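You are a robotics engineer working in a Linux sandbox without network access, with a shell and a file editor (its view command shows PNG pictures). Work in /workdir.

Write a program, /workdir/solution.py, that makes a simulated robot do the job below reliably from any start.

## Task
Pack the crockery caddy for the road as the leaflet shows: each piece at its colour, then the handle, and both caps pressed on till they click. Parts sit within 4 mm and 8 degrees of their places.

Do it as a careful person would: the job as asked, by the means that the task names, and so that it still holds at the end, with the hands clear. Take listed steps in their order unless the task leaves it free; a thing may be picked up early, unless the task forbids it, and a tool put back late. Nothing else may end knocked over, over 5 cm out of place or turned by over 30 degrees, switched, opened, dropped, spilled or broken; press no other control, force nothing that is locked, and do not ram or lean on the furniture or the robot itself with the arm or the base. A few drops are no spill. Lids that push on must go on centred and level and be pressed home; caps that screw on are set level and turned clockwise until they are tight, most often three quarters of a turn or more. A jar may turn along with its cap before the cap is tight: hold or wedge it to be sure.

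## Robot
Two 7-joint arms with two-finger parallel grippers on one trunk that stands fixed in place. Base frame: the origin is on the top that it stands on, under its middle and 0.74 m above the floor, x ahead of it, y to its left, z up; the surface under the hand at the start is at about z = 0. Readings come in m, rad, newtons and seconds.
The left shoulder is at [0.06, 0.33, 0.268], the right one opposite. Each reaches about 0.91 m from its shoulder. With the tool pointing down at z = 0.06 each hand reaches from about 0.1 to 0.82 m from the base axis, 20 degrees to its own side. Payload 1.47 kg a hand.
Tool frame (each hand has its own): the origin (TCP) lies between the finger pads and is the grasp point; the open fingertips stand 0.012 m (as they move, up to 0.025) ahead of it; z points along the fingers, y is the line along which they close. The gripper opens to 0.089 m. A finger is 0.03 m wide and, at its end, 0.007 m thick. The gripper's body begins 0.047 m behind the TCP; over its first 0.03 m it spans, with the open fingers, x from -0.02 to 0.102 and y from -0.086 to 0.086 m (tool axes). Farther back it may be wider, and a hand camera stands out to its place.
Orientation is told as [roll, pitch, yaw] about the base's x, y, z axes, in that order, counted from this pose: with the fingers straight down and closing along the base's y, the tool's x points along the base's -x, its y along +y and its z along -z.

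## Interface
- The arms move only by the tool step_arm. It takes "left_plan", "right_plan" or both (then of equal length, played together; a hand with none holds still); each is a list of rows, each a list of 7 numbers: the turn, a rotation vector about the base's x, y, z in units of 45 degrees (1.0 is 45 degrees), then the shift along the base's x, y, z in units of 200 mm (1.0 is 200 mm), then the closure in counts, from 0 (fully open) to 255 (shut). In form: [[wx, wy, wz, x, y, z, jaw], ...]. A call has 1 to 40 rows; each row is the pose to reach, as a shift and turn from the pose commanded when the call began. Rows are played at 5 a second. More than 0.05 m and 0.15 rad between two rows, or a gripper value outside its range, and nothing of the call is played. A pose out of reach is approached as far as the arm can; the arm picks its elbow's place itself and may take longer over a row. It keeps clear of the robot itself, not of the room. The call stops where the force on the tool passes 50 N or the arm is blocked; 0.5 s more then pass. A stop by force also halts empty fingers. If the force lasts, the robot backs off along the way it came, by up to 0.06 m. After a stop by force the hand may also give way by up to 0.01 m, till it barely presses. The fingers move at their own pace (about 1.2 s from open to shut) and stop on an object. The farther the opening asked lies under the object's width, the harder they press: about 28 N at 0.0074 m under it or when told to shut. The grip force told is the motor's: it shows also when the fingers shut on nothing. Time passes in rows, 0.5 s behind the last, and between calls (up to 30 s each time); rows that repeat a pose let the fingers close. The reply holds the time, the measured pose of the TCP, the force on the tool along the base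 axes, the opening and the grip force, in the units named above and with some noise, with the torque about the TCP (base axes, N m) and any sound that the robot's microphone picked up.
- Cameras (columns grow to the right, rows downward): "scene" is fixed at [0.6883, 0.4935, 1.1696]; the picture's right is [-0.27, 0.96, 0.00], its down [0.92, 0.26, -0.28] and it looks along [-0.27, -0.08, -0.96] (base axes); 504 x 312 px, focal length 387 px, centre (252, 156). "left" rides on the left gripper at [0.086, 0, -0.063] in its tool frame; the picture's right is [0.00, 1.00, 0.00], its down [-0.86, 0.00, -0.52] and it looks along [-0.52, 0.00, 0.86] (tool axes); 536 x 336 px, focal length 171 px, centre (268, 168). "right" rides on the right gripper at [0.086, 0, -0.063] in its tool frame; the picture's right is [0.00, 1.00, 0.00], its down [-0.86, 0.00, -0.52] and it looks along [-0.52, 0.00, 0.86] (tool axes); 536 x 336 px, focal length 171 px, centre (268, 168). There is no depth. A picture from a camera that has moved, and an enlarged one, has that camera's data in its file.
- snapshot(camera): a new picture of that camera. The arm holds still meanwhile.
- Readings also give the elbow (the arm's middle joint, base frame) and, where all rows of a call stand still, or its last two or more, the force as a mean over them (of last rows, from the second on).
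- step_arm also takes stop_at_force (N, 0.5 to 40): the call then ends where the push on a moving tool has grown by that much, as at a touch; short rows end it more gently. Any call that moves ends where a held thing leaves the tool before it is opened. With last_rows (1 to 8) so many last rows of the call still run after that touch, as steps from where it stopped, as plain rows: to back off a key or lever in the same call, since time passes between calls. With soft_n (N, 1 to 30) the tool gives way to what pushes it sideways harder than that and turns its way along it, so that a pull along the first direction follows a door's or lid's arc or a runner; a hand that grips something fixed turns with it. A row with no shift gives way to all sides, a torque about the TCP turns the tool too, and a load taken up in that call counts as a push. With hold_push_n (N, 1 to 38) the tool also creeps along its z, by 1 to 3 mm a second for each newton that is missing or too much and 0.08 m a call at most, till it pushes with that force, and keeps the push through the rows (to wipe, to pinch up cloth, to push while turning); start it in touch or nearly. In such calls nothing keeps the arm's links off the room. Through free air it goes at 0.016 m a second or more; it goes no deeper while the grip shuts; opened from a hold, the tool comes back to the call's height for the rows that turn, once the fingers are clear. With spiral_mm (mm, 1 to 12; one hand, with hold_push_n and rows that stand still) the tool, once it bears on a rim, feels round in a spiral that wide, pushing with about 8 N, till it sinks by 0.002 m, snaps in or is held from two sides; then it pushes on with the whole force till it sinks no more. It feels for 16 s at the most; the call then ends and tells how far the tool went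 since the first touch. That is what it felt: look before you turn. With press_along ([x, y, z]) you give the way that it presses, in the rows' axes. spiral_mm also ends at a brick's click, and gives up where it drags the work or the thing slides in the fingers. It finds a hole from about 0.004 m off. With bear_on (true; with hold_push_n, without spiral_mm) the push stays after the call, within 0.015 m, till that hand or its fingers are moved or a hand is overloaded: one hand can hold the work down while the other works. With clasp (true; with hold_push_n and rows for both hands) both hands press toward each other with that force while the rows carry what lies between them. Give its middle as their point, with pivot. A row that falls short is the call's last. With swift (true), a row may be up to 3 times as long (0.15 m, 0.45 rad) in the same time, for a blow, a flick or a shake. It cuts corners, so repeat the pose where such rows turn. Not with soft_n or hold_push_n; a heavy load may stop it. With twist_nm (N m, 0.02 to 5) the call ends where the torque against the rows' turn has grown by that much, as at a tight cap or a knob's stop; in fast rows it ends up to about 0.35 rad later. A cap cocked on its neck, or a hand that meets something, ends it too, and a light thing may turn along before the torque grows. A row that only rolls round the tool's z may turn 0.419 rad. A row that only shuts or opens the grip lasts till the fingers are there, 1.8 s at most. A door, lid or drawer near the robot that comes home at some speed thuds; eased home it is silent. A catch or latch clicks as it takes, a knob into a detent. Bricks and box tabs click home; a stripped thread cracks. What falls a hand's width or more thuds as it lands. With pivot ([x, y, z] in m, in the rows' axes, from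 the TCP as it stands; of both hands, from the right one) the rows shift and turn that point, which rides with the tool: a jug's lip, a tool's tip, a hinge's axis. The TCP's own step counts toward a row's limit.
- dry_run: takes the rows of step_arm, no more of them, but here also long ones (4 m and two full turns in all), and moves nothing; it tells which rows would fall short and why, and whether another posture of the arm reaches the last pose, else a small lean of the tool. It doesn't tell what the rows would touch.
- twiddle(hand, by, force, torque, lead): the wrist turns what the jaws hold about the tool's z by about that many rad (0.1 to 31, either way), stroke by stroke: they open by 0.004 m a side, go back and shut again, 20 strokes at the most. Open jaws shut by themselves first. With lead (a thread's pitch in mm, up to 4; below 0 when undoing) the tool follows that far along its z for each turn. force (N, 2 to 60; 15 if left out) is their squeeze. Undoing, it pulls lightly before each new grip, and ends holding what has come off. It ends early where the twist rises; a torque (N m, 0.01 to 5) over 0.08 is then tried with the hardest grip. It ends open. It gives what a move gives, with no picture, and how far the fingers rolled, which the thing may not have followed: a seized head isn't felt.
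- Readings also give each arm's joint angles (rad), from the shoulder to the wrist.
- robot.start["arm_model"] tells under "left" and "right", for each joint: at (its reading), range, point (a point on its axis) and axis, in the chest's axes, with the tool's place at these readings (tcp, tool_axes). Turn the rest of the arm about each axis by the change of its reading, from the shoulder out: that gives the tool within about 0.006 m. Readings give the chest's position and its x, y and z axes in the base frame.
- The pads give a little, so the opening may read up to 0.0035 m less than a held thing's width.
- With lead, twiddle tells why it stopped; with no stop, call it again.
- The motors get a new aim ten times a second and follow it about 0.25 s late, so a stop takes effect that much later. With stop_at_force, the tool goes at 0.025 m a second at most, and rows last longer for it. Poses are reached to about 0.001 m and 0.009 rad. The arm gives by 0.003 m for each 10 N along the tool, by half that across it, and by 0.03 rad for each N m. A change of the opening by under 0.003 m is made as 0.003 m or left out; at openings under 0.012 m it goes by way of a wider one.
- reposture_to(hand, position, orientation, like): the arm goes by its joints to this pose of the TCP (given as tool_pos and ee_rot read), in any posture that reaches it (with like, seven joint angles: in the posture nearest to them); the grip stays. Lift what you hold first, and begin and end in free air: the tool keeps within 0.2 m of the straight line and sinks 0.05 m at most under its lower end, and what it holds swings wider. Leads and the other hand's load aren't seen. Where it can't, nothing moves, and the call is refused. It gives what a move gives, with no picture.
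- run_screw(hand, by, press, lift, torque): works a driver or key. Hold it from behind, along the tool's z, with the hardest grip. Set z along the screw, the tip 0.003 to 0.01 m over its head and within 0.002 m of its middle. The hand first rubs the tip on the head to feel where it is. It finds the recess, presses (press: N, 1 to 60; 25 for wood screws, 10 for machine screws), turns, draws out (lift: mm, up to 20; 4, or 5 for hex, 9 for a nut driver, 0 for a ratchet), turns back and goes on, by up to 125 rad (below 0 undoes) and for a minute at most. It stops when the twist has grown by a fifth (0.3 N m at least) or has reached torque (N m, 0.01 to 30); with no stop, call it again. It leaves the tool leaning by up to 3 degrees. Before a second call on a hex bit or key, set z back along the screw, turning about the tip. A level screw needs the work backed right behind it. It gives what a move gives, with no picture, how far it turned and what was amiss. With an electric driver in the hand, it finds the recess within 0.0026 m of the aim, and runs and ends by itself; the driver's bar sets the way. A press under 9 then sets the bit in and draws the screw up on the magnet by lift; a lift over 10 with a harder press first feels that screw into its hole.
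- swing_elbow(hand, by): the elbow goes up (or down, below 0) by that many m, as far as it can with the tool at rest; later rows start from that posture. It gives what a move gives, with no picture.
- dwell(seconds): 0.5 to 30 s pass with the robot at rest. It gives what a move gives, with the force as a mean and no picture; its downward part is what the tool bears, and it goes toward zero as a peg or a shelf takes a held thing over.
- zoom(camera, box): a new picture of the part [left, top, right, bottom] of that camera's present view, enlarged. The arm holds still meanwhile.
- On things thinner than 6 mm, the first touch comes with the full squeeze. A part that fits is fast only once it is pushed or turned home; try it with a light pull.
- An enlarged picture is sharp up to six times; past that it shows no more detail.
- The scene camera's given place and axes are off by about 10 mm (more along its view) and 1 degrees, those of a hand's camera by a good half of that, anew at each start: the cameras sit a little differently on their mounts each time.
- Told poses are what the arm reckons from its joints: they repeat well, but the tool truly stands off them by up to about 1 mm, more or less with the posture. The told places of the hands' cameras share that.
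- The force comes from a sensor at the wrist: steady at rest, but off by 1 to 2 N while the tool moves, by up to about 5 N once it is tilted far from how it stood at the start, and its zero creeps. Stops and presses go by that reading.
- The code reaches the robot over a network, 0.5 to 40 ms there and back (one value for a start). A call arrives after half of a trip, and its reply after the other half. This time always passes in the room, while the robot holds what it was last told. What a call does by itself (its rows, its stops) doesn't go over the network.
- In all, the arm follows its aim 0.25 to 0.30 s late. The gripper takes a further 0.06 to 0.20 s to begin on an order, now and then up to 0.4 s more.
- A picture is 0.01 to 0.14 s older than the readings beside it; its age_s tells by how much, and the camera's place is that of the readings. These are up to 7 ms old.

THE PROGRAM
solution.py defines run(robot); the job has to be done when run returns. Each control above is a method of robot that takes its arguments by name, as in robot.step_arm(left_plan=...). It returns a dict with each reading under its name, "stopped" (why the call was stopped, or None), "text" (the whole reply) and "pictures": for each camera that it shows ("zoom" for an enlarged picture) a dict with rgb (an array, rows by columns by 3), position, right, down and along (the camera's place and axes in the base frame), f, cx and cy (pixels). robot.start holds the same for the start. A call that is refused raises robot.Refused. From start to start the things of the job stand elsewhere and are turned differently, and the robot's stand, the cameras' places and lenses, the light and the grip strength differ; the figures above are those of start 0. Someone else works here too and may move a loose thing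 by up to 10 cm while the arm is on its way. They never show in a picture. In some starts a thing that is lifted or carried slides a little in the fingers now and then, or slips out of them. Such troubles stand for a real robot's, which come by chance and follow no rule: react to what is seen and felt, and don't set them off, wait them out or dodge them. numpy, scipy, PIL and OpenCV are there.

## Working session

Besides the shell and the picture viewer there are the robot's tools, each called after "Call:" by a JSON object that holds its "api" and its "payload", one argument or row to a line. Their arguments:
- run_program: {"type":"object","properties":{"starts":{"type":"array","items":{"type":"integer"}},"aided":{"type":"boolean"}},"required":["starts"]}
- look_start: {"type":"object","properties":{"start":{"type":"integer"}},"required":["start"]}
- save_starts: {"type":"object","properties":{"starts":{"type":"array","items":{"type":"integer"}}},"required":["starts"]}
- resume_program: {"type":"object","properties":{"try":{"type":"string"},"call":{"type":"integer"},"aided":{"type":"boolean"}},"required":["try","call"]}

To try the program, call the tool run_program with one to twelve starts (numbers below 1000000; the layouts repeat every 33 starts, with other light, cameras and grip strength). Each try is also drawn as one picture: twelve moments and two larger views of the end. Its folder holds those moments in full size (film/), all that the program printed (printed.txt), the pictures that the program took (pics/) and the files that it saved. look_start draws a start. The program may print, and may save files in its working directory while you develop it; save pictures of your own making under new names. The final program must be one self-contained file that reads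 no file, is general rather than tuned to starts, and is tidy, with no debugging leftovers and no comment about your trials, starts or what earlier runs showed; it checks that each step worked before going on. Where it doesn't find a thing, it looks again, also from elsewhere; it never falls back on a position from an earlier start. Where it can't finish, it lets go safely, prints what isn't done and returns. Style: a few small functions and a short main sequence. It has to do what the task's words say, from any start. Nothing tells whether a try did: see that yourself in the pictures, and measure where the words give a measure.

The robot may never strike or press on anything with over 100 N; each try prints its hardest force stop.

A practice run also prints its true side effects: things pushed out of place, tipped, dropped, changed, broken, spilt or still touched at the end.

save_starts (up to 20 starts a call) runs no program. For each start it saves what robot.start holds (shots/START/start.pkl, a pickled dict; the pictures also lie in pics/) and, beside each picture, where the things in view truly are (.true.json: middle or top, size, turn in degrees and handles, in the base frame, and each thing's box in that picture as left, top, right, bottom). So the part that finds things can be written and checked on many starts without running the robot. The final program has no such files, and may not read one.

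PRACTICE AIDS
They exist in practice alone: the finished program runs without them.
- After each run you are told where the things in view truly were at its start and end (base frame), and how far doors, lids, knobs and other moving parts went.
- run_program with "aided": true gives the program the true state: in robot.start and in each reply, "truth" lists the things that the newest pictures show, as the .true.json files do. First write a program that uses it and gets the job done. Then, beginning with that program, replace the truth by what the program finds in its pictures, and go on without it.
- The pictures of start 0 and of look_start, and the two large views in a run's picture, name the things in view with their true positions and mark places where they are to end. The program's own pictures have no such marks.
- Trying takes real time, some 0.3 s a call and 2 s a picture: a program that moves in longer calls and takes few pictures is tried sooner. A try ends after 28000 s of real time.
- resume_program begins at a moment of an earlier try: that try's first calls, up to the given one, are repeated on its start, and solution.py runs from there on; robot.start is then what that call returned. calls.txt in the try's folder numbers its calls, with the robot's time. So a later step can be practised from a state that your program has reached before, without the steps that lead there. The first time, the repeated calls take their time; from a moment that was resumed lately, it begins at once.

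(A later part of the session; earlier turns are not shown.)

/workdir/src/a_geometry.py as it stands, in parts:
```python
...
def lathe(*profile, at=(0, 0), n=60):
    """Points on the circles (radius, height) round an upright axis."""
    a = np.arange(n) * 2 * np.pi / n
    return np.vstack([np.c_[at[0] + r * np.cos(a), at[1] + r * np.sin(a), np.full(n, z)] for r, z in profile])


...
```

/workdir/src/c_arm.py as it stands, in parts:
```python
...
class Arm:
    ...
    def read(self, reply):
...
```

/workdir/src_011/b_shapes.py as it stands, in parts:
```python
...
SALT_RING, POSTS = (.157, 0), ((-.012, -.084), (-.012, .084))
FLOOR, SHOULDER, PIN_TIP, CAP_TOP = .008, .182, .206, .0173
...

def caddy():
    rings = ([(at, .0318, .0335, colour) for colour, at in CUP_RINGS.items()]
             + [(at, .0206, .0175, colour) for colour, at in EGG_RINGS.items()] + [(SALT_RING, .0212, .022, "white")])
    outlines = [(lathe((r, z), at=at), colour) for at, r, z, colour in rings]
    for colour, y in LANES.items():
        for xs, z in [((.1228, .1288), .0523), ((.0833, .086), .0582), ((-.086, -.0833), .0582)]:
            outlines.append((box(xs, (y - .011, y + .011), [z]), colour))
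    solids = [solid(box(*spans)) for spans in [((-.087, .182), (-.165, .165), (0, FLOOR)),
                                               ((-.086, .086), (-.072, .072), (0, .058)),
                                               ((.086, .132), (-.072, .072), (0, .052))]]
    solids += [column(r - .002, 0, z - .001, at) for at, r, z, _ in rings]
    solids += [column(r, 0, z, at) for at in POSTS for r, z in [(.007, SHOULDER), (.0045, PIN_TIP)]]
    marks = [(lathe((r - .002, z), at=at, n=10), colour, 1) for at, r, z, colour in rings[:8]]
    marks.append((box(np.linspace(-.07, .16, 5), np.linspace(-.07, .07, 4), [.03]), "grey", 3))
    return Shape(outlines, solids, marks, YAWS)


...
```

```bash
cd /workdir && for f in t.py t2.py t3.py ev.py mkhold.py replay.py lab.py logs.py sh.py pick.py; do echo "#### $f"; cat $f; done; ls v runs; free -m; df -h . | tail -1
```

```text
#### t.py
from ev import *
import lab
OUT=[]
lab.note=lambda *a: OUT.append(a)
for run in sys.argv[1:]:
    L,A,V=load(run); S=states(run); print(run); first=None
    for k,st in enumerate(S):
        if st['what']=='rise' and st['held'] and (first is None or first['held']!=st['held'] or not np.allclose(first['bias'],st['bias'])):
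            first=st; c=cell_at(L,A,st); th=c.held; views=[V[st['i']-1],V[st['i']]]; arm=c.arm
            if L[st['i']-1][0]!='snapshot': views=views[1:]
            seen=fit(th.shape.outlines,th.pose,views,c.blockers(th),SLID,FINE,about=arm.pose)
            across=arm.pose[:3,1]*(arm.pose[:3,1]@(seen-th.pose)[:3,3]); origin=frame(across)@th.pose
            hold,bias=inv(origin)@arm.pose,inv(arm.pose)@origin@inv(seen)@arm.pose; sup=support(th.shape.outlines,seen,views,c.blockers(th))
        if st['what']=='has_slid': hi=st['i']
        if st['what']!='aim': continue
        c=cell_at(L,A,st); i=st['i']; c.hold,c.bias=hold,bias
        ids=[hi-2,hi-1] if L[hi-2][0]=='snapshot' else [hi-1]
        OUT.clear(); low=[V[i+1],V[i+2]]; c.has_slid([V[j] for j in ids],low)
        taken=[o for o in OUT if o[-1]]
        desc=' '.join('%s t%.0f %s>%s'%(o[1].round(0).astype(int),o[2],o[3].round(2),o[4].round(2)) for o in taken)
        OUT.clear(); c.aim(low)
        if taken or sup<.4 or norm(OUT[0][1][:2])>1.3: print(i,st['held'],'sup %.2f'%sup,'caddy',OUT[0][1][:2].round(1),desc)
#### t2.py
from ev import *
ims=[]
for run,i in (('011_10',452),('011_4',522),('011_10',926)):
    L,A,V=load(run); st=[s for s in states(run) if s['what']=='aim' and s['i']==i][0]
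    c=cell_at(L,A,st); low=[V[i+1],V[i+2]]; P=c.caddy.pose; c.aim(low)
    for v in low:
        I=draw(v,[(c.caddy.shape.outlines,P)])
        rows=edges(c.caddy.shape.outlines,P,[v],.005,c.blockers())
        rows=rows[np.isfinite(rows[:,6])]
        for p in v.project(rows[:,:3]+rows[:,3:6]*rows[:,6:7]/(rows[:,3:6]**2).sum(1,keepdims=True))[0]: cv2.circle(I,tuple(np.rint(p).astype(int).tolist()),1,(255,255,0),-1)
        ims.append(I)
mont(ims,'v/a.png',2,1.2)
#### t3.py
from worlds import *
def ty(T): return round(np.degrees(np.arctan2(-T[0,1],T[1,1]))), round(np.degrees(np.arcsin(T[2,0])))
class Dry(Cell):
    """plans and routes only"""
    def setq(s,q): s.arm.joints=q; s.arm.pose=s.arm.forward(q[None])[0][0]
    def travel(s,posture):
        s.calls+=len(route(s.arm,posture,s.outline(),s.blockers(s.held))); s.setq(posture)
    def take(s,thing,spot=None):
        way=s.plan(thing,s.goal(thing) if spot is None else spot); s.use(way.arm); s.travel(way.posture); s.arm.opening=way.grip.opening
        if way.cost>8 or way.arm.side=='right' or way.grip is not thing.grips[0]: s.out.append('%s %.1f%s%s'%(thing.name,way.cost,way.arm.side[0],'' if way.grip is thing.grips[0] else ' stem%s'%(ty(thing.pose@way.hold),)))
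        s.held,s.grip,s.hold,s.origin=thing,way.grip,way.hold,thing.pose
    def carry(s,spot=None):
        way=plan_put(s.arm,s.held,s.grip,s.hold,s.goal(s.held) if spot is None else spot,s.blockers(s.held)); s.travel(way.posture)
    def insert(s): s.carry()
    def set_down(s,spot): s.carry(spot); s.release(spot)
    def release(s,pose): s.held.pose,s.held=pose,None; s.arm.opening=s.grip.loose
    def press(s,cap):
        way=s.plan(replace(cap,grips=PRESSES),cap.pose,[cap])
        if not way: raise Trouble('press')
        s.use(way.arm); s.out.append('press %.1f%s%s'%(way.cost,way.arm.side[0],ty(cap.pose@way.hold))); s.arm.opening=0; s.travel(way.posture)
    def inspect(s,step):
        s.use(s.arms[1])
        for l in CHECKS: s.travel(s.arm.posture(tool_pose(*l)[None])[0][0])
        return True
    def recover(s): s.held=None
def trial(W,name):
    c=Dry(types.SimpleNamespace(start=pickle.load(open('shots/0/start.pkl','rb')))); c.out=[]; c.calls=0
    for t in [c.caddy,c.rack]+c.sought: t.pose=W[t.name]
    for a,l in zip(c.arms,(LOOKOUTS['right'][-1],LOOKOUTS['left'][-1])): a.joints=a.posture(tool_pose(*l)[None])[0][0]
    c.use(c.arms[0]); c.use(c.arms[1])
    for t in c.parts[4:]:
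        if c.will_be_cornered(t):
            try: c.set_aside(t)
            except Trouble as e: print('early',t.name,e)
    try:
        for g in c.steps: do_step(c,g)
    except Trouble as e: print(e)
    c.travel(c.arm.parked); print(name,c.calls,'; '.join(c.out),'NOT DONE' if not all(t.packed for t in c.parts) else '',flush=True)
if __name__=='__main__':
  for s in map(int,sys.argv[1:]): trial(world(s),s)
#### ev.py
from lab import *
def states(run): return pickle.load(open(f'v/states_{os.path.basename(rundir(run))}.pkl','rb'))
def cell_at(L,A,st):
    c=Cell(types.SimpleNamespace(start=L[0][2])); c.arms=[A['right'],A['left']]; c.arms[0].other,c.arms[1].other=c.arms[::-1]
    for a in c.arms: a.gain,a.mount=st['cal'][a.side]; a.read(readings(L,st['i']))
    c.arm=A[st['side']]; c.idle=[a for a in c.arms if a is not c.arm][0]
    for t in [c.caddy,c.rack]+c.sought: t.pose=st['poses'][t.name]; t.packed=t.name in st['packed']
    if st['held']:
        c.held=[t for t in c.parts if t.name==st['held']][0]; c.hold=st['hold']; c.bias=st['bias']; c.grip=[g for g in c.held.grips if g.width==st['grip']][0]
    return c
def true(L,ids,name):
    for i in ids:
        for t in L[i][2].get('truth',[]):
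            if t['name'].replace('picnic ','')==name: return t
#### mkhold.py
"""Replays runs with the code that made them and saves the state at each in-hand look."""
import sys,pickle,types,numpy as np,os
from logs import *
run=rundir(sys.argv[1]); src=open(run+'/solution.py').read().split('# ================================================================ practice')[0]
G={'note':lambda *a:None,'__name__':'m'}; sys.modules['m']=types.ModuleType('m'); exec(src,G)
class Stop(Exception): pass
class Replay:
    class Refused(Exception): pass
    def __init__(s): s.L=read_log(run); s.start=s.L[0][2]; s.i=0
    def __getattr__(s,name):
        def call(**k):
            s.i+=1
            if s.i>=len(s.L) or s.L[s.i][0]!=name: raise Stop(s.i,name)
            if 'refused' in s.L[s.i][2]: raise s.Refused(s.L[s.i][2]['refused'])
            return s.L[s.i][2]
        return call
r=Replay(); S=[]
def spy(name):
    f=getattr(G['Cell'],name)
    def g(c,*a,**k):
        S.append(dict(what=name,i=r.i,side=c.arm.side,held=c.held and c.held.name,hold=c.hold,bias=c.bias,origin=c.origin,grip=c.grip and c.grip.width,
            cal={x.side:(x.gain,x.mount) for x in c.arms},poses={t.name:t.pose for t in [c.caddy,c.rack]+c.sought},packed=[t.name for t in c.parts if t.packed]))
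        out=f(c,*a,**k); S[-1]['end']=r.i
        return out
    setattr(G['Cell'],name,g)
for n in sys.argv[2:]: spy(n)
try: G['run'](r)
except Stop as e: print('parted',e)
print(run,r.i,len(r.L),len(S)); pickle.dump(S,open(f'v/states_{os.path.basename(run)}.pkl','wb'))
#### replay.py
"""Replays a run's log through the present source; gives the cell at the point where they part."""
from lab import *
import traceback
class Stop(Exception): pass
class Replay:
    class Refused(Exception): pass
    def __init__(s,run,upto=10**9):
        s.L=read_log(run); s.start=s.L[0][2]; s.i=0; s.upto=upto
    def __getattr__(s,name):
        def call(**k):
            s.i+=1
            if s.i>=len(s.L) or s.i>s.upto or s.L[s.i][0]!=name: raise Stop(s.i,name)
            if 'refused' in s.L[s.i][2]: raise s.Refused(s.L[s.i][2]['refused'])
            return s.L[s.i][2]
        return call
def calibrated(run):
    run=rundir(run); L,A,V=load(run)
    f=f'v/cal_{os.path.basename(run)}.pkl'
    if not os.path.exists(f):
        r=Replay(run); c=Cell(r); [a.move(lifted(a.pose, max(0, .37 - a.pose[2, 3]))) for a in c.arms]; c.survey()
        pickle.dump(({a.side:(a.gain,a.mount) for a in c.arms},{t.name:t.pose for t in [c.caddy,c.rack]+c.sought}),open(f,'wb'))
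    cal,W=pickle.load(open(f,'rb'))
    for k,(g,m) in cal.items(): A[k].gain,A[k].mount=g,m
    return L,A,V,W
#### lab.py
import pickle,types,json,time,glob,sys,os
import numpy as np
def note(*a): print(*[np.round(x,4) if isinstance(x,(np.ndarray,float)) else x for x in a])
exec(''.join(open(f).read() for f in sorted(glob.glob('/workdir/src/[a-f]_*.py'))))
from mont import mont
np.set_printoptions(precision=4,suppress=True,linewidth=200)
def truth(s):
    T={}
    for c in ('scene','left','right'):
        for t in json.load(open(f'/workdir/shots/{s}/pics/000_{c}.true.json'))['things']: T[t['name'].replace('picnic ','')]=t
    return T
from logs import *
class Views(dict):
    def __init__(s,L,A): s.L,s.A=L,A
    def __missing__(s,i):
        l=s.L[i]; a=s.A[l[1]['camera']]; a.read(readings(s.L,i)); p=list(l[2]['pictures'].values())[0]
        v=View(p,a,l[0]=='snapshot'); v.id=i; v.rgb=p['rgb']; return v
def readings(L,i):
    while 'left_ee_rot' not in L[i][2]: i-=1
    return L[i][2]
def load(run):
    L=read_log(run); robot=types.SimpleNamespace(start=L[0][2])
    A={s:Arm(robot,s) for s in('left','right')}
    return L,A,Views(L,A)
def draw(v,items,raw=False):
    I=(v.rgb if raw else np.nan_to_num(v.image,nan=90).clip(0,255).astype(np.uint8))[...,::-1].copy()
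    for outl,pose in items:
        for X,_ in outl:
            uv,d=v.project(apply(pose,X))
            if d.min()>.01: cv2.polylines(I,[np.clip(cv2.convexHull(uv.astype(np.float32))*16,-1e6,1e6).astype(np.int32)],True,(255,0,255),1,cv2.LINE_AA,4)
    cv2.putText(I,str(getattr(v,'id','')),(3,16),0,.55,(0,255,255))
    return I
def yaw(T): return np.degrees(np.arctan2(T[1,0],T[0,0]))
#### logs.py
import pickle,glob,os,cv2
class Pic(dict):
    def __missing__(s,k):
        if k!='rgb': raise KeyError(k)
        return cv2.imread(s['file'])[...,::-1].copy()
def rundir(run): return run if run.startswith('runs') else 'runs/'+run.replace('_','_start')
def read_log(run):
    run=rundir(run); L=[]
    with open(run+'/log.pkl','rb') as f:
        while True:
            try: L.append(pickle.load(f))
            except Exception: break
    files=sorted(glob.glob(run+'/pics/*.png'),key=lambda f:int(os.path.basename(f).split('_')[0]))
    files=[f for f in files if not os.path.basename(f).startswith('000')]
    for l,f in zip([l for l in L[1:] if l[2].get('pictures')],files):
        l[2]['pictures']={c:Pic(p,file=f) for c,p in l[2]['pictures'].items()}
    return L
#### sh.py
import pickle,sys,numpy as np
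from logs import *
L=read_log(sys.argv[1]); a,b=int(sys.argv[2]),int(sys.argv[3])
for i,l in list(enumerate(L))[a:b]:
    r=l[2]; k=l[1]
    side='left' if 'left_plan' in k else 'right' if 'right_plan' in k else k.get('hand')
    if 'refused' in r: print(i,l[0],r); continue
    if side:
        extra=[x for x in r['text'].split('\n') if not x.startswith(('left_','right_','chest','clock'))]
        print(i,l[0][:4],side[0],len(k.get(side+'_plan',[])),'t',r['clock'],r[side+'_tool_pos'],r[side+'_ee_rot'],'F',r[side+'_ft_force'],'T',r[side+'_wrist_torque'],'w',r[side+'_width'],r[side+'_gripper_force'],r['stopped'] or '',*extra,'[%.1fs]'%(l[3]-L[i-1][3]))
    else: print(i,l[0],end='; ')
#### pick.py
import pickle,sys,cv2
from logs import *
from mont import mont
ims=[];cache={}
for a in sys.argv[3:]:
    run,ids=a.split(':'); L=read_log(run)
    for i in map(int,ids.split(',')):
        I=list(L[i][2]['pictures'].values())[0]['rgb'][...,::-1].copy(); cv2.putText(I,f'{run}:{i}',(3,16),0,0.55,(0,255,255),1); ims.append(I)
mont(ims,'/workdir/v/a.png',int(sys.argv[1]),float(sys.argv[2]))
runs:
002_start2
003_start2
004_start16
005_start2
006_start0
006_start1
006_start11
006_start3
006_start4
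006_start5
006_start7
006_start9
007_start1
008_start1
009_start1
010_start10
010_start11
010_start2
010_start3
010_start4
010_start5
010_start6
010_start7
010_start8
010_start9
011_start0
011_start1
011_start10
011_start11
011_start2
011_start3
011_start4
011_start5
011_start6
011_start7
011_start8
011_start9

v:
a.png
b.png
c.png
cal0.pkl
cal1.pkl
cal11.pkl
cal3.pkl
cal4.pkl
cal5.pkl
cal7.pkl
cal9.pkl
cal_007_start1.pkl
cal_009_start1.pkl
cal_010_start10.pkl
cal_010_start11.pkl
cal_010_start2.pkl
cal_010_start3.pkl
cal_010_start4.pkl
cal_010_start5.pkl
cal_010_start6.pkl
cal_010_start7.pkl
cal_010_start9.pkl
cal_011_start10.pkl
cal_011_start11.pkl
cal_011_start4.pkl
cal_011_start5.pkl
cal_011_start6.pkl
cal_011_start7.pkl
cal_011_start9.pkl
d.png
o1.txt
o2.txt
rep.npy
sc0.png
sc12.png
sc16.png
sc4.png
sc8.png
states_011_start10.pkl
states_011_start11.pkl
states_011_start4.pkl
states_011_start5.pkl
states_011_start6.pkl
states_011_start7.pkl
states_011_start9.pkl
world0.pkl
world1.pkl
world11.pkl
world3.pkl
world4.pkl
world5.pkl
world7.pkl
world9.pkl
               total        used        free      shared  buff/cache   available
Mem:            3984         357        3311          13         541        3627
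Swap:              0           0           0
/dev/vda        252G  3.3G   78G   4% /
```

```bash
cd /workdir && ls runs/011_start10 && ls runs/011_start10/film && python t2.py
```

```text
calls.txt
film
film.png
log.pkl
notes.txt
pics
printed.txt
solution.py
00_0s.png
01_34s.png
02_87s.png
03_143s.png
04_243s.png
05_335s.png
06_519s.png
07_745s.png
08_917s.png
09_1078s.png
10_1329s.png
11_1532s.png
  caddy [ 2.2559 -2.1011 -0.1092] 0.5805
  caddy [-2.119   0.2843  0.1063] 0.7558
  caddy [-0.3966  1.9847 -0.4071] 0.5524
```

View /workdir/v/a.png

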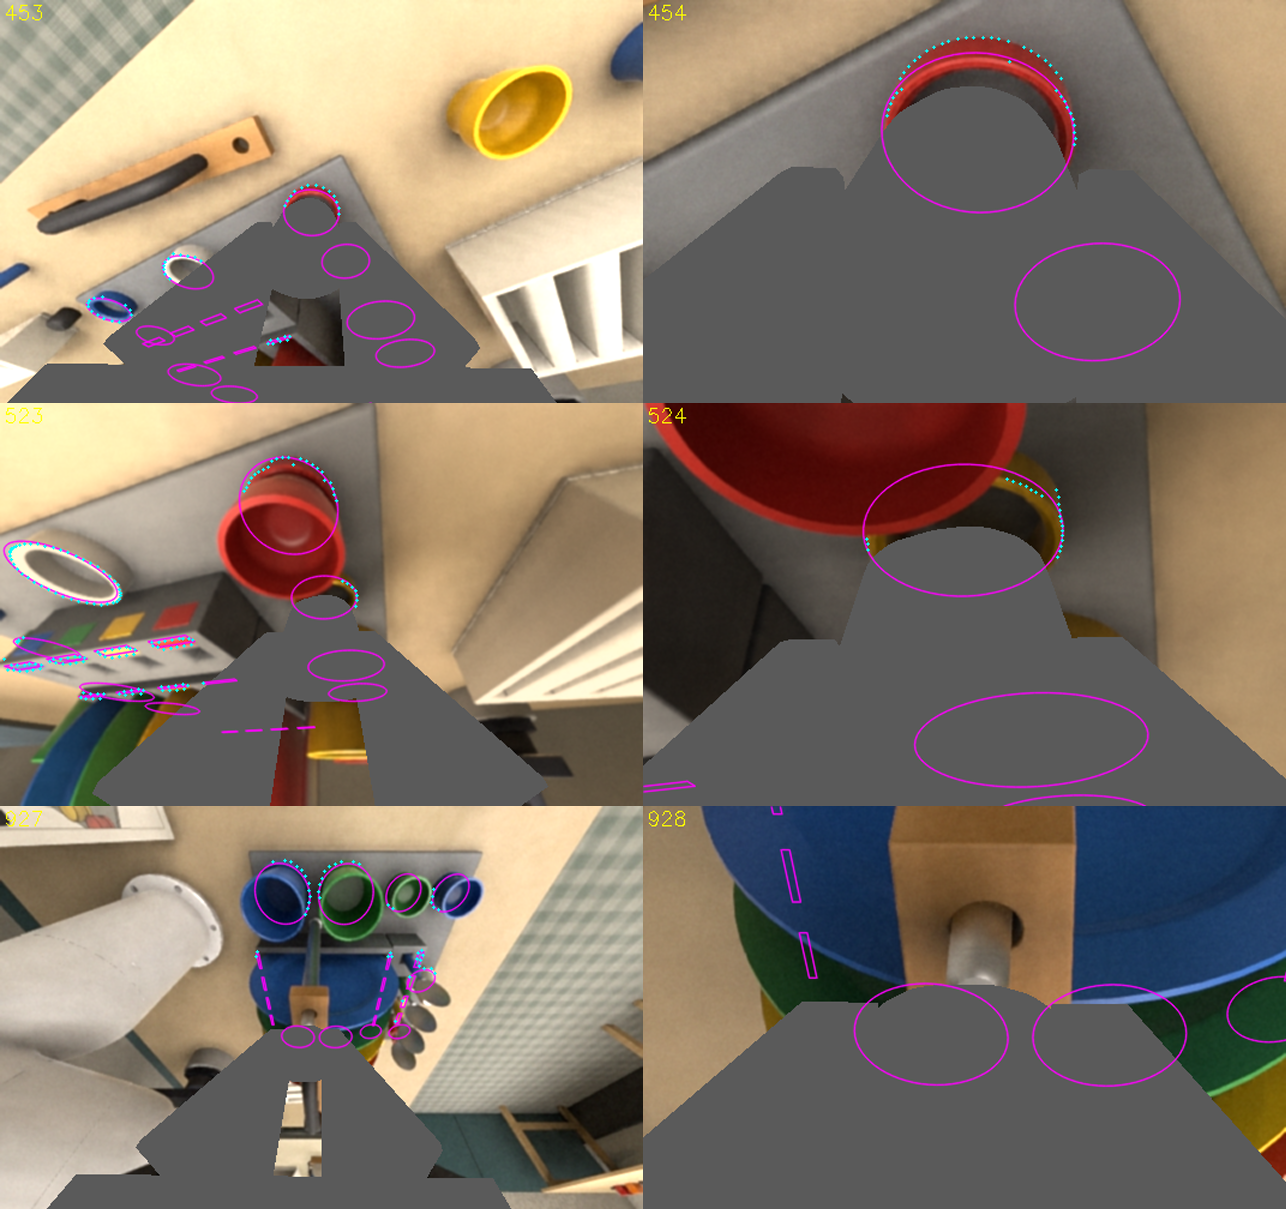

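```bash
cd /workdir && python - <<'E'
import re
p='src/b_shapes.py' if 'def caddy' in open('src/b_shapes.py').read() else None
s=open(p).read()
s=s.replace("""    outlines = [(lathe((r, z), at=at), colour) for at, r, z, colour in rings]
""","""    outlines = [(lathe((r, FLOOR), (r, z), at=at), colour) for at, r, z, colour in rings]
    outlines += [(lathe((.004, SHOULDER + .012), (.004, PIN_TIP - .002), at=at), "any") for at in POSTS]
""")
open(p,'w').write(s)
E
python t2.py
```

```text
  caddy [-1.1169  0.251   0.1619] 0.8037
  caddy [-2.1763  0.4002  0.1938] 0.6884
  caddy [ 0.6094  1.459  -1.4764] 0.5689
```

View /workdir/v/a.png

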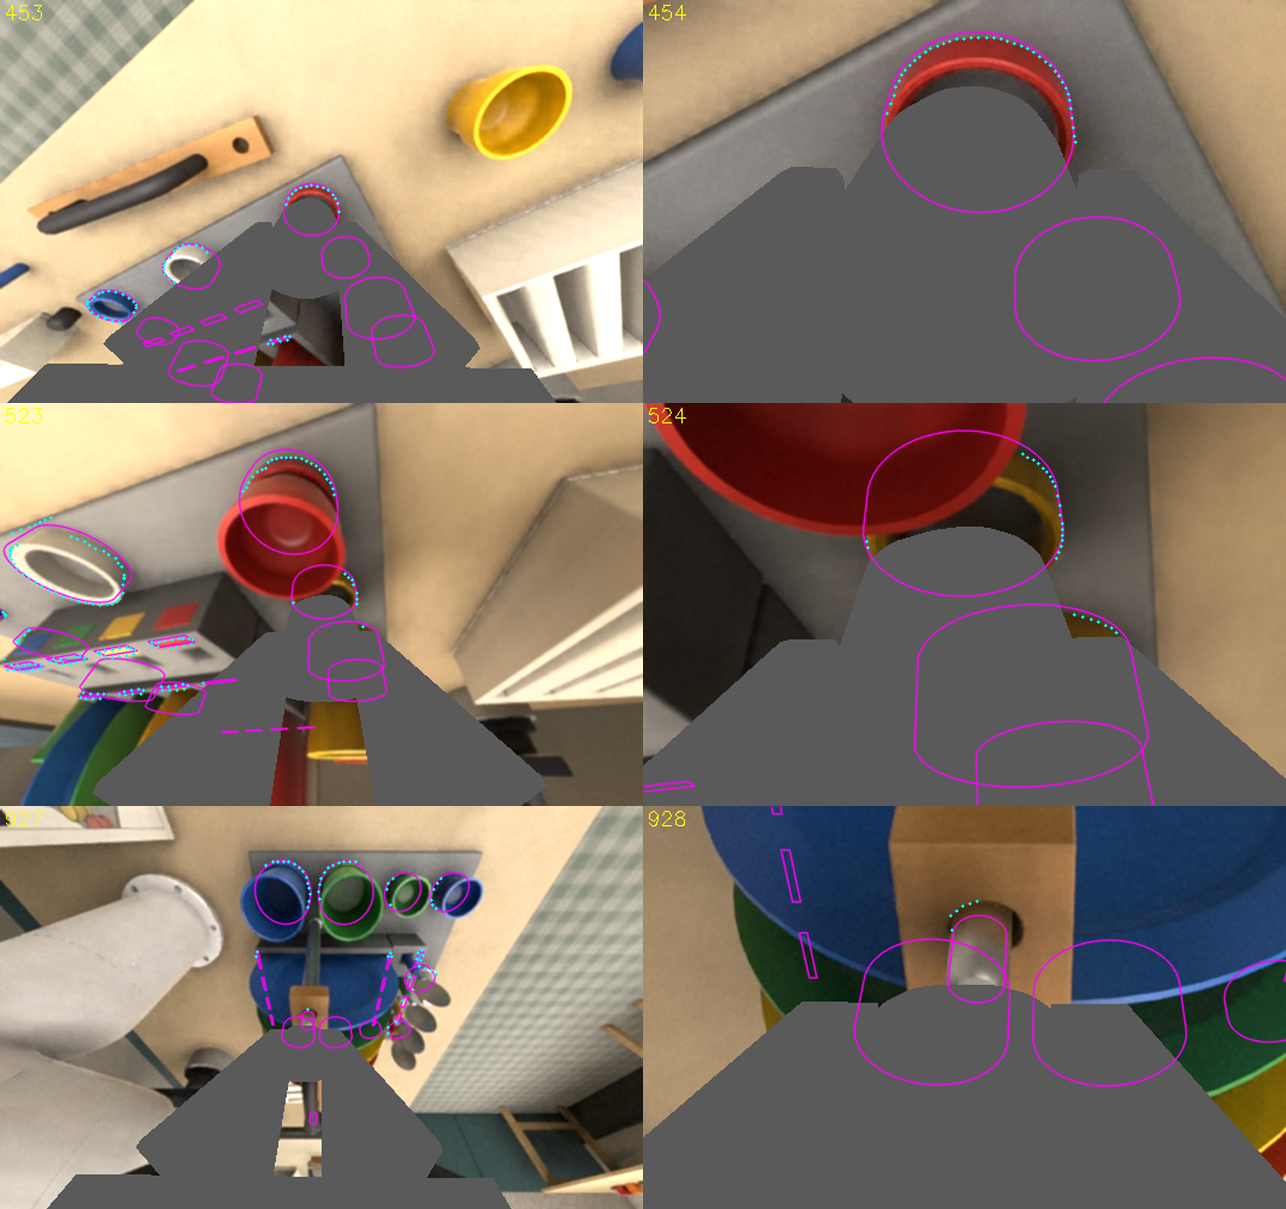

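```bash
cd /workdir && for s in 4 5 6 7 9 10 11; do echo "== $s"; awk '/ salt pot [0-9]/{f=1} f' runs/011_start$s/notes.txt | grep -E "handle [0-9]|cap [0-9]|salt pot [0-9]|caddy|down|spiral|width" | cut -c1-110 | head -24; done
```

```text
== 4
 805 salt pot 3.782 left tilt -29.221
 818   width 34.000 34.000 [-0.2 0.5 -1.5]
 834   caddy [0.264 -0.201 0.313] 0.800
 836   down [0.412 0.315 0.091] [-0.3 0.3 -1.9]
 854   there caddy [-0.063 -0.043 0.001] 0.814
 854 handle 1.417 left tilt -9.740
 865   width 11.600 11.400 [0.700 0.600 -0.600]
 883   caddy [-0.176 0.474 0.094] 0.727
 885   down [-0.637 0.330 -0.112] [0.600 0.600 -0.200]
 901   there caddy [0.197 -0.425 0.000] 0.724
 901 right cap 4.436 left tilt 0.000
 914   width 22.800 22.800 [0.500 0.200 -0.600]
 931   caddy [-0.329 -0.933 -0.031] 0.538
 933   down [0.2 -0.3 9.6] [0.100 0.700 -0.800]
 934   spiral [0.3 0.8 1.4] [0.400 0.200 0.200] 22.800
 949 left cap 12.161 left tilt -9.740
 964   width 22.800 22.800 [0.7 0.4 -1.0]
 979   caddy [0.5 1.5 -0.1] 0.588
 981   down [-0.2 0.2 10.7] [0.800 -0.200 -0.800]
 982   spiral [-0.0 0.5 1.7] [-0.6 -0.1 1.8] 22.800
 992 left cap 7.037 right tilt 9.740
 995 left cap 7.037 right tilt 9.740
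 997 left cap 7.037 right tilt 9.740
== 5
 751 salt pot 3.726 left tilt -38.961
 764   width 33.600 34.000 [0.100 -0.400 0.100]
 780   caddy [1.0 -0.1 0.1] 0.775
 782   down [-0.723 0.071 0.100] [-1.0 -0.7 0.4]
 800   there caddy [-1.1 0.2 -0.0] 0.824
 800 handle 1.865 left tilt -19.481
 811   width 12.000 11.400 [-0.6 -1.3 0.1]
 828   caddy [-0.077 -0.038 0.775] 0.784
 830   down [0.6 0.3 21.9] [0.1 -1.1 -0.7]
 831   spiral [-0.4 -1.4 -3.0] [-0.5 -2.6 7.7] 11.500
 847   there caddy [-2.4 -1.6 -0.0] 0.754
 847 right cap 6.239 left tilt -0.000
 858   width 22.300 22.800 [-0.3 -1.0 0.6]
 874   caddy [0.138 0.069 0.136] 0.576
 876   down [-0.3 0.1 1.4] [-1.0 -0.7 0.8]
 891 left cap 7.815 left tilt -9.740
 906   width 22.300 22.800 [0.200 -0.700 0.100]
 921   caddy [0.572 0.838 -0.152] 0.682
 923   down [0.1 0.4 11.1] [-0.4 -1.2 0.5]
 924   spiral [-0.2 -0.9 2.3] [-0.1 -1.0 0.5] 22.300
 934 left cap 11.118 left tilt -9.740
 949   width 22.300 22.800 [0.5 -1.7 0.3]
 963   caddy [-0.733 0.660 -0.081] 0.621
 965   down [0.4 -0.3 10.2] [-0.7 -1.2 1.0]
== 6
1058 salt pot 3.707 left tilt -29.221
1071   width 33.600 34.000 [0.000 0.800 0.500]
1087   caddy [0.684 -0.062 0.007] 0.746
1089   down [0.364 0.830 0.012] [0.300 0.500 0.700]
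1107   there caddy [-0.685 0.027 -0.001] 0.779
1107 handle 1.607 left tilt -19.481
1118   width 11.900 11.400 [-0.100 0.900 0.700]
1135   caddy [-0.525 0.324 -0.001] 0.784
1137   down [0.336 -0.763 0.012] [0.500 0.500 0.800]
1152   there caddy [0.534 -0.367 -0.000] 0.664
1152 right cap 5.571 left tilt -9.740
1165   width 22.900 22.800 [0.100 0.600 0.600]
1181   caddy [-0.705 -0.860 -0.270] 0.510
1183   down [0.9 0.2 9.8] [0.0 0.9 1.4]
1184   spiral [0.9 0.1 1.4] [-0.1 0.5 1.3] 22.900
== 7
 717 salt pot 3.745 left tilt -29.221
 731   width 34.000 34.000 [-0.100 0.800 0.000]
 747   caddy [-0.152 0.034 0.278] 0.751
 749   down [-0.724 -0.226 -0.310] [-1.6 0.6 0.4]
 767   there caddy [0.292 0.102 0.001] 0.768
 767 handle 0.744 left tilt -9.740
 778   width 11.500 11.400 [-0.200 0.400 0.100]
 795   caddy [0.024 0.683 -0.002] 0.690
 797   down [-0.2 -0.0 23.0] [0.400 0.200 -0.400]
 798   spiral [1.0 -0.1 -0.6] [0.300 0.500 0.200] 11.500
 815   there caddy [-0.091 -0.514 -0.000] 0.711
 815 right cap 4.245 left tilt 0.000
 828   width 22.900 22.800 [0.400 0.300 0.000]
 844   caddy [-0.270 -0.968 0.006] 0.518
 846   down [-0.3 -0.1 9.5] [0.000 0.600 0.400]
 847   spiral [-0.8 1.1 1.3] [0.1 0.4 1.5] 22.900
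 860 left cap 10.652 left tilt 9.740
 875   width 22.900 22.800 [0.200 0.300 0.000]
 894   caddy [-0.5 1.3 -0.1] 0.578
 896   down [-0.2 -0.0 9.6] [-0.600 0.200 0.700]
 897   spiral [-0.3 0.3 1.3] [-0.2 0.3 1.1] 22.900
 931   there caddy [2.1 -1.3 -0.0] 0.665
== 9
 869 salt pot 3.809 left tilt -29.221
 881   width 33.100 34.000 [-0.5 -2.3 -0.2]
 905   caddy [0.044 0.374 0.144] 0.770
 907   down [0.0 -0.1 10.8] [-0.6 -0.8 1.0]
 908   spiral [-0.8 -2.0 -0.7] [-0.8 -0.5 1.5] 33.100
 926   there caddy [0.154 -0.371 -0.001] 0.810
 926 handle 2.415 left tilt -38.961
 937   width 12.100 11.400 [0.0 -2.8 -0.2]
 960 handle 2.474 left tilt -38.961
 971   width 12.100 11.400 [0.2 -2.5 -0.3]
 995 handle 2.501 left tilt -38.961
1006   width 12.100 11.400 [-0.1 -2.7 -0.3]
1030 handle 2.562 left tilt -38.961
1041   width 12.100 11.400 [0.2 -2.6 -0.5]
1065 right cap 7.077 left tilt -9.740
1073   doubt handle 0.110 0.212 [-27.7 7.4 -0.0]
1075 right cap 6.158 left tilt -9.740
1083   doubt handle 0.091 0.253 [-88.0 36.1 -0.0]
1086   width 22.600 22.800 [0.1 -1.1 0.7]
1127 right cap 6.473 left tilt -9.740
1135   doubt handle 0.095 0.246 [-100.9 21.1 -0.0]
1138   width 22.600 22.800 [0.100 -0.900 0.800]
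1162   caddy [-0.534 -0.050 -0.301] 0.612
1164   down [0.5 -0.6 5.8] [0.1 -0.3 1.5]
== 10
 759 salt pot 3.795 left tilt -29.221
 770   width 33.500 34.000 [0.4 0.7 1.2]
 786   caddy [0.031 -0.401 0.168] 0.729
 788   down [-0.4 -1.0 10.8] [0.400 0.400 -0.200]
 789   spiral [-0.665 -0.327 0.002] [0.2 -7.3 10.5] 33.500
 807   there caddy [1.0 1.0 0.0] 0.771
 807 handle 1.253 left tilt -19.481
 818   width 12.100 11.400 [0.900 0.600 0.600]
 835   caddy [0.337 -0.303 0.950] 0.743
 837   down [0.281 -0.167 0.301] [0.600 -0.400 0.400]
 854   there caddy [-0.212 0.054 -0.000] 0.658
 854 right cap 5.480 left tilt 0.000
 865   width 22.900 22.800 [1.0 0.0 0.5]
 883   caddy [-0.169 -0.551 0.218] 0.498
 885   down [0.1 -0.1 1.5] [0.500 0.500 0.700]
 898 left cap 10.039 left tilt -9.740
 913   width 22.900 22.800 [0.600 0.300 0.600]
 928   caddy [-0.4 2.0 -0.4] 0.556
 930   down [-0.0 -0.4 10.9] [0.500 0.400 0.500]
 931   spiral [0.1 -1.9 1.8] [-0.2 0.4 3.2] 22.300
 963   there caddy [0.6 -1.2 -0.0] 0.671
== 11
 871 salt pot 3.862 left tilt -29.221
 884   width 33.600 34.000 [0.200 -0.200 0.200]
 900   caddy [0.573 -0.083 0.009] 0.767
 902   down [-0.271 -0.214 0.100] [-0.600 0.200 0.700]
 920   there caddy [-0.399 0.300 0.000] 0.752
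 920 handle 1.451 left tilt -29.221
 931   width 12.000 11.400 [-0.300 -0.400 0.100]
 955   caddy [0.726 -0.359 0.098] 0.660
 957   down [1.3 -0.4 25.8] [-0.200 -0.100 0.500]
 958   spiral [0.6 -5.8 1.1] [-0.200 -0.300 0.500] 12.000
 974   there caddy [-0.656 0.276 0.000] 0.675
 978 right cap 5.279 left tilt -9.740
 991   width 22.800 22.800 [0.000 -0.200 0.300]
1007   caddy [-0.2 -1.2 -0.2] 0.465
1009   down [0.5 -0.1 10.0] [-0.100 0.000 0.400]
1010   spiral [-0.1 0.6 1.7] [0.2 -0.3 1.0] 22.800
1024 left cap 7.879 left tilt -9.740
1039   width 22.800 22.800 [0.100 -0.200 0.200]
1053   caddy [0.2 1.3 -0.4] 0.622
1055   down [0.2 -0.0 10.7] [-0.400 -0.500 0.700]
1056   spiral [0.0 -0.8 2.0] [0.6 -0.4 1.0] 22.400
1066 left cap 10.621 left tilt -9.740
1081   width 22.800 22.800 [-0.200 0.000 0.200]
1095   caddy [1.1 -0.9 -0.3] 0.580
```

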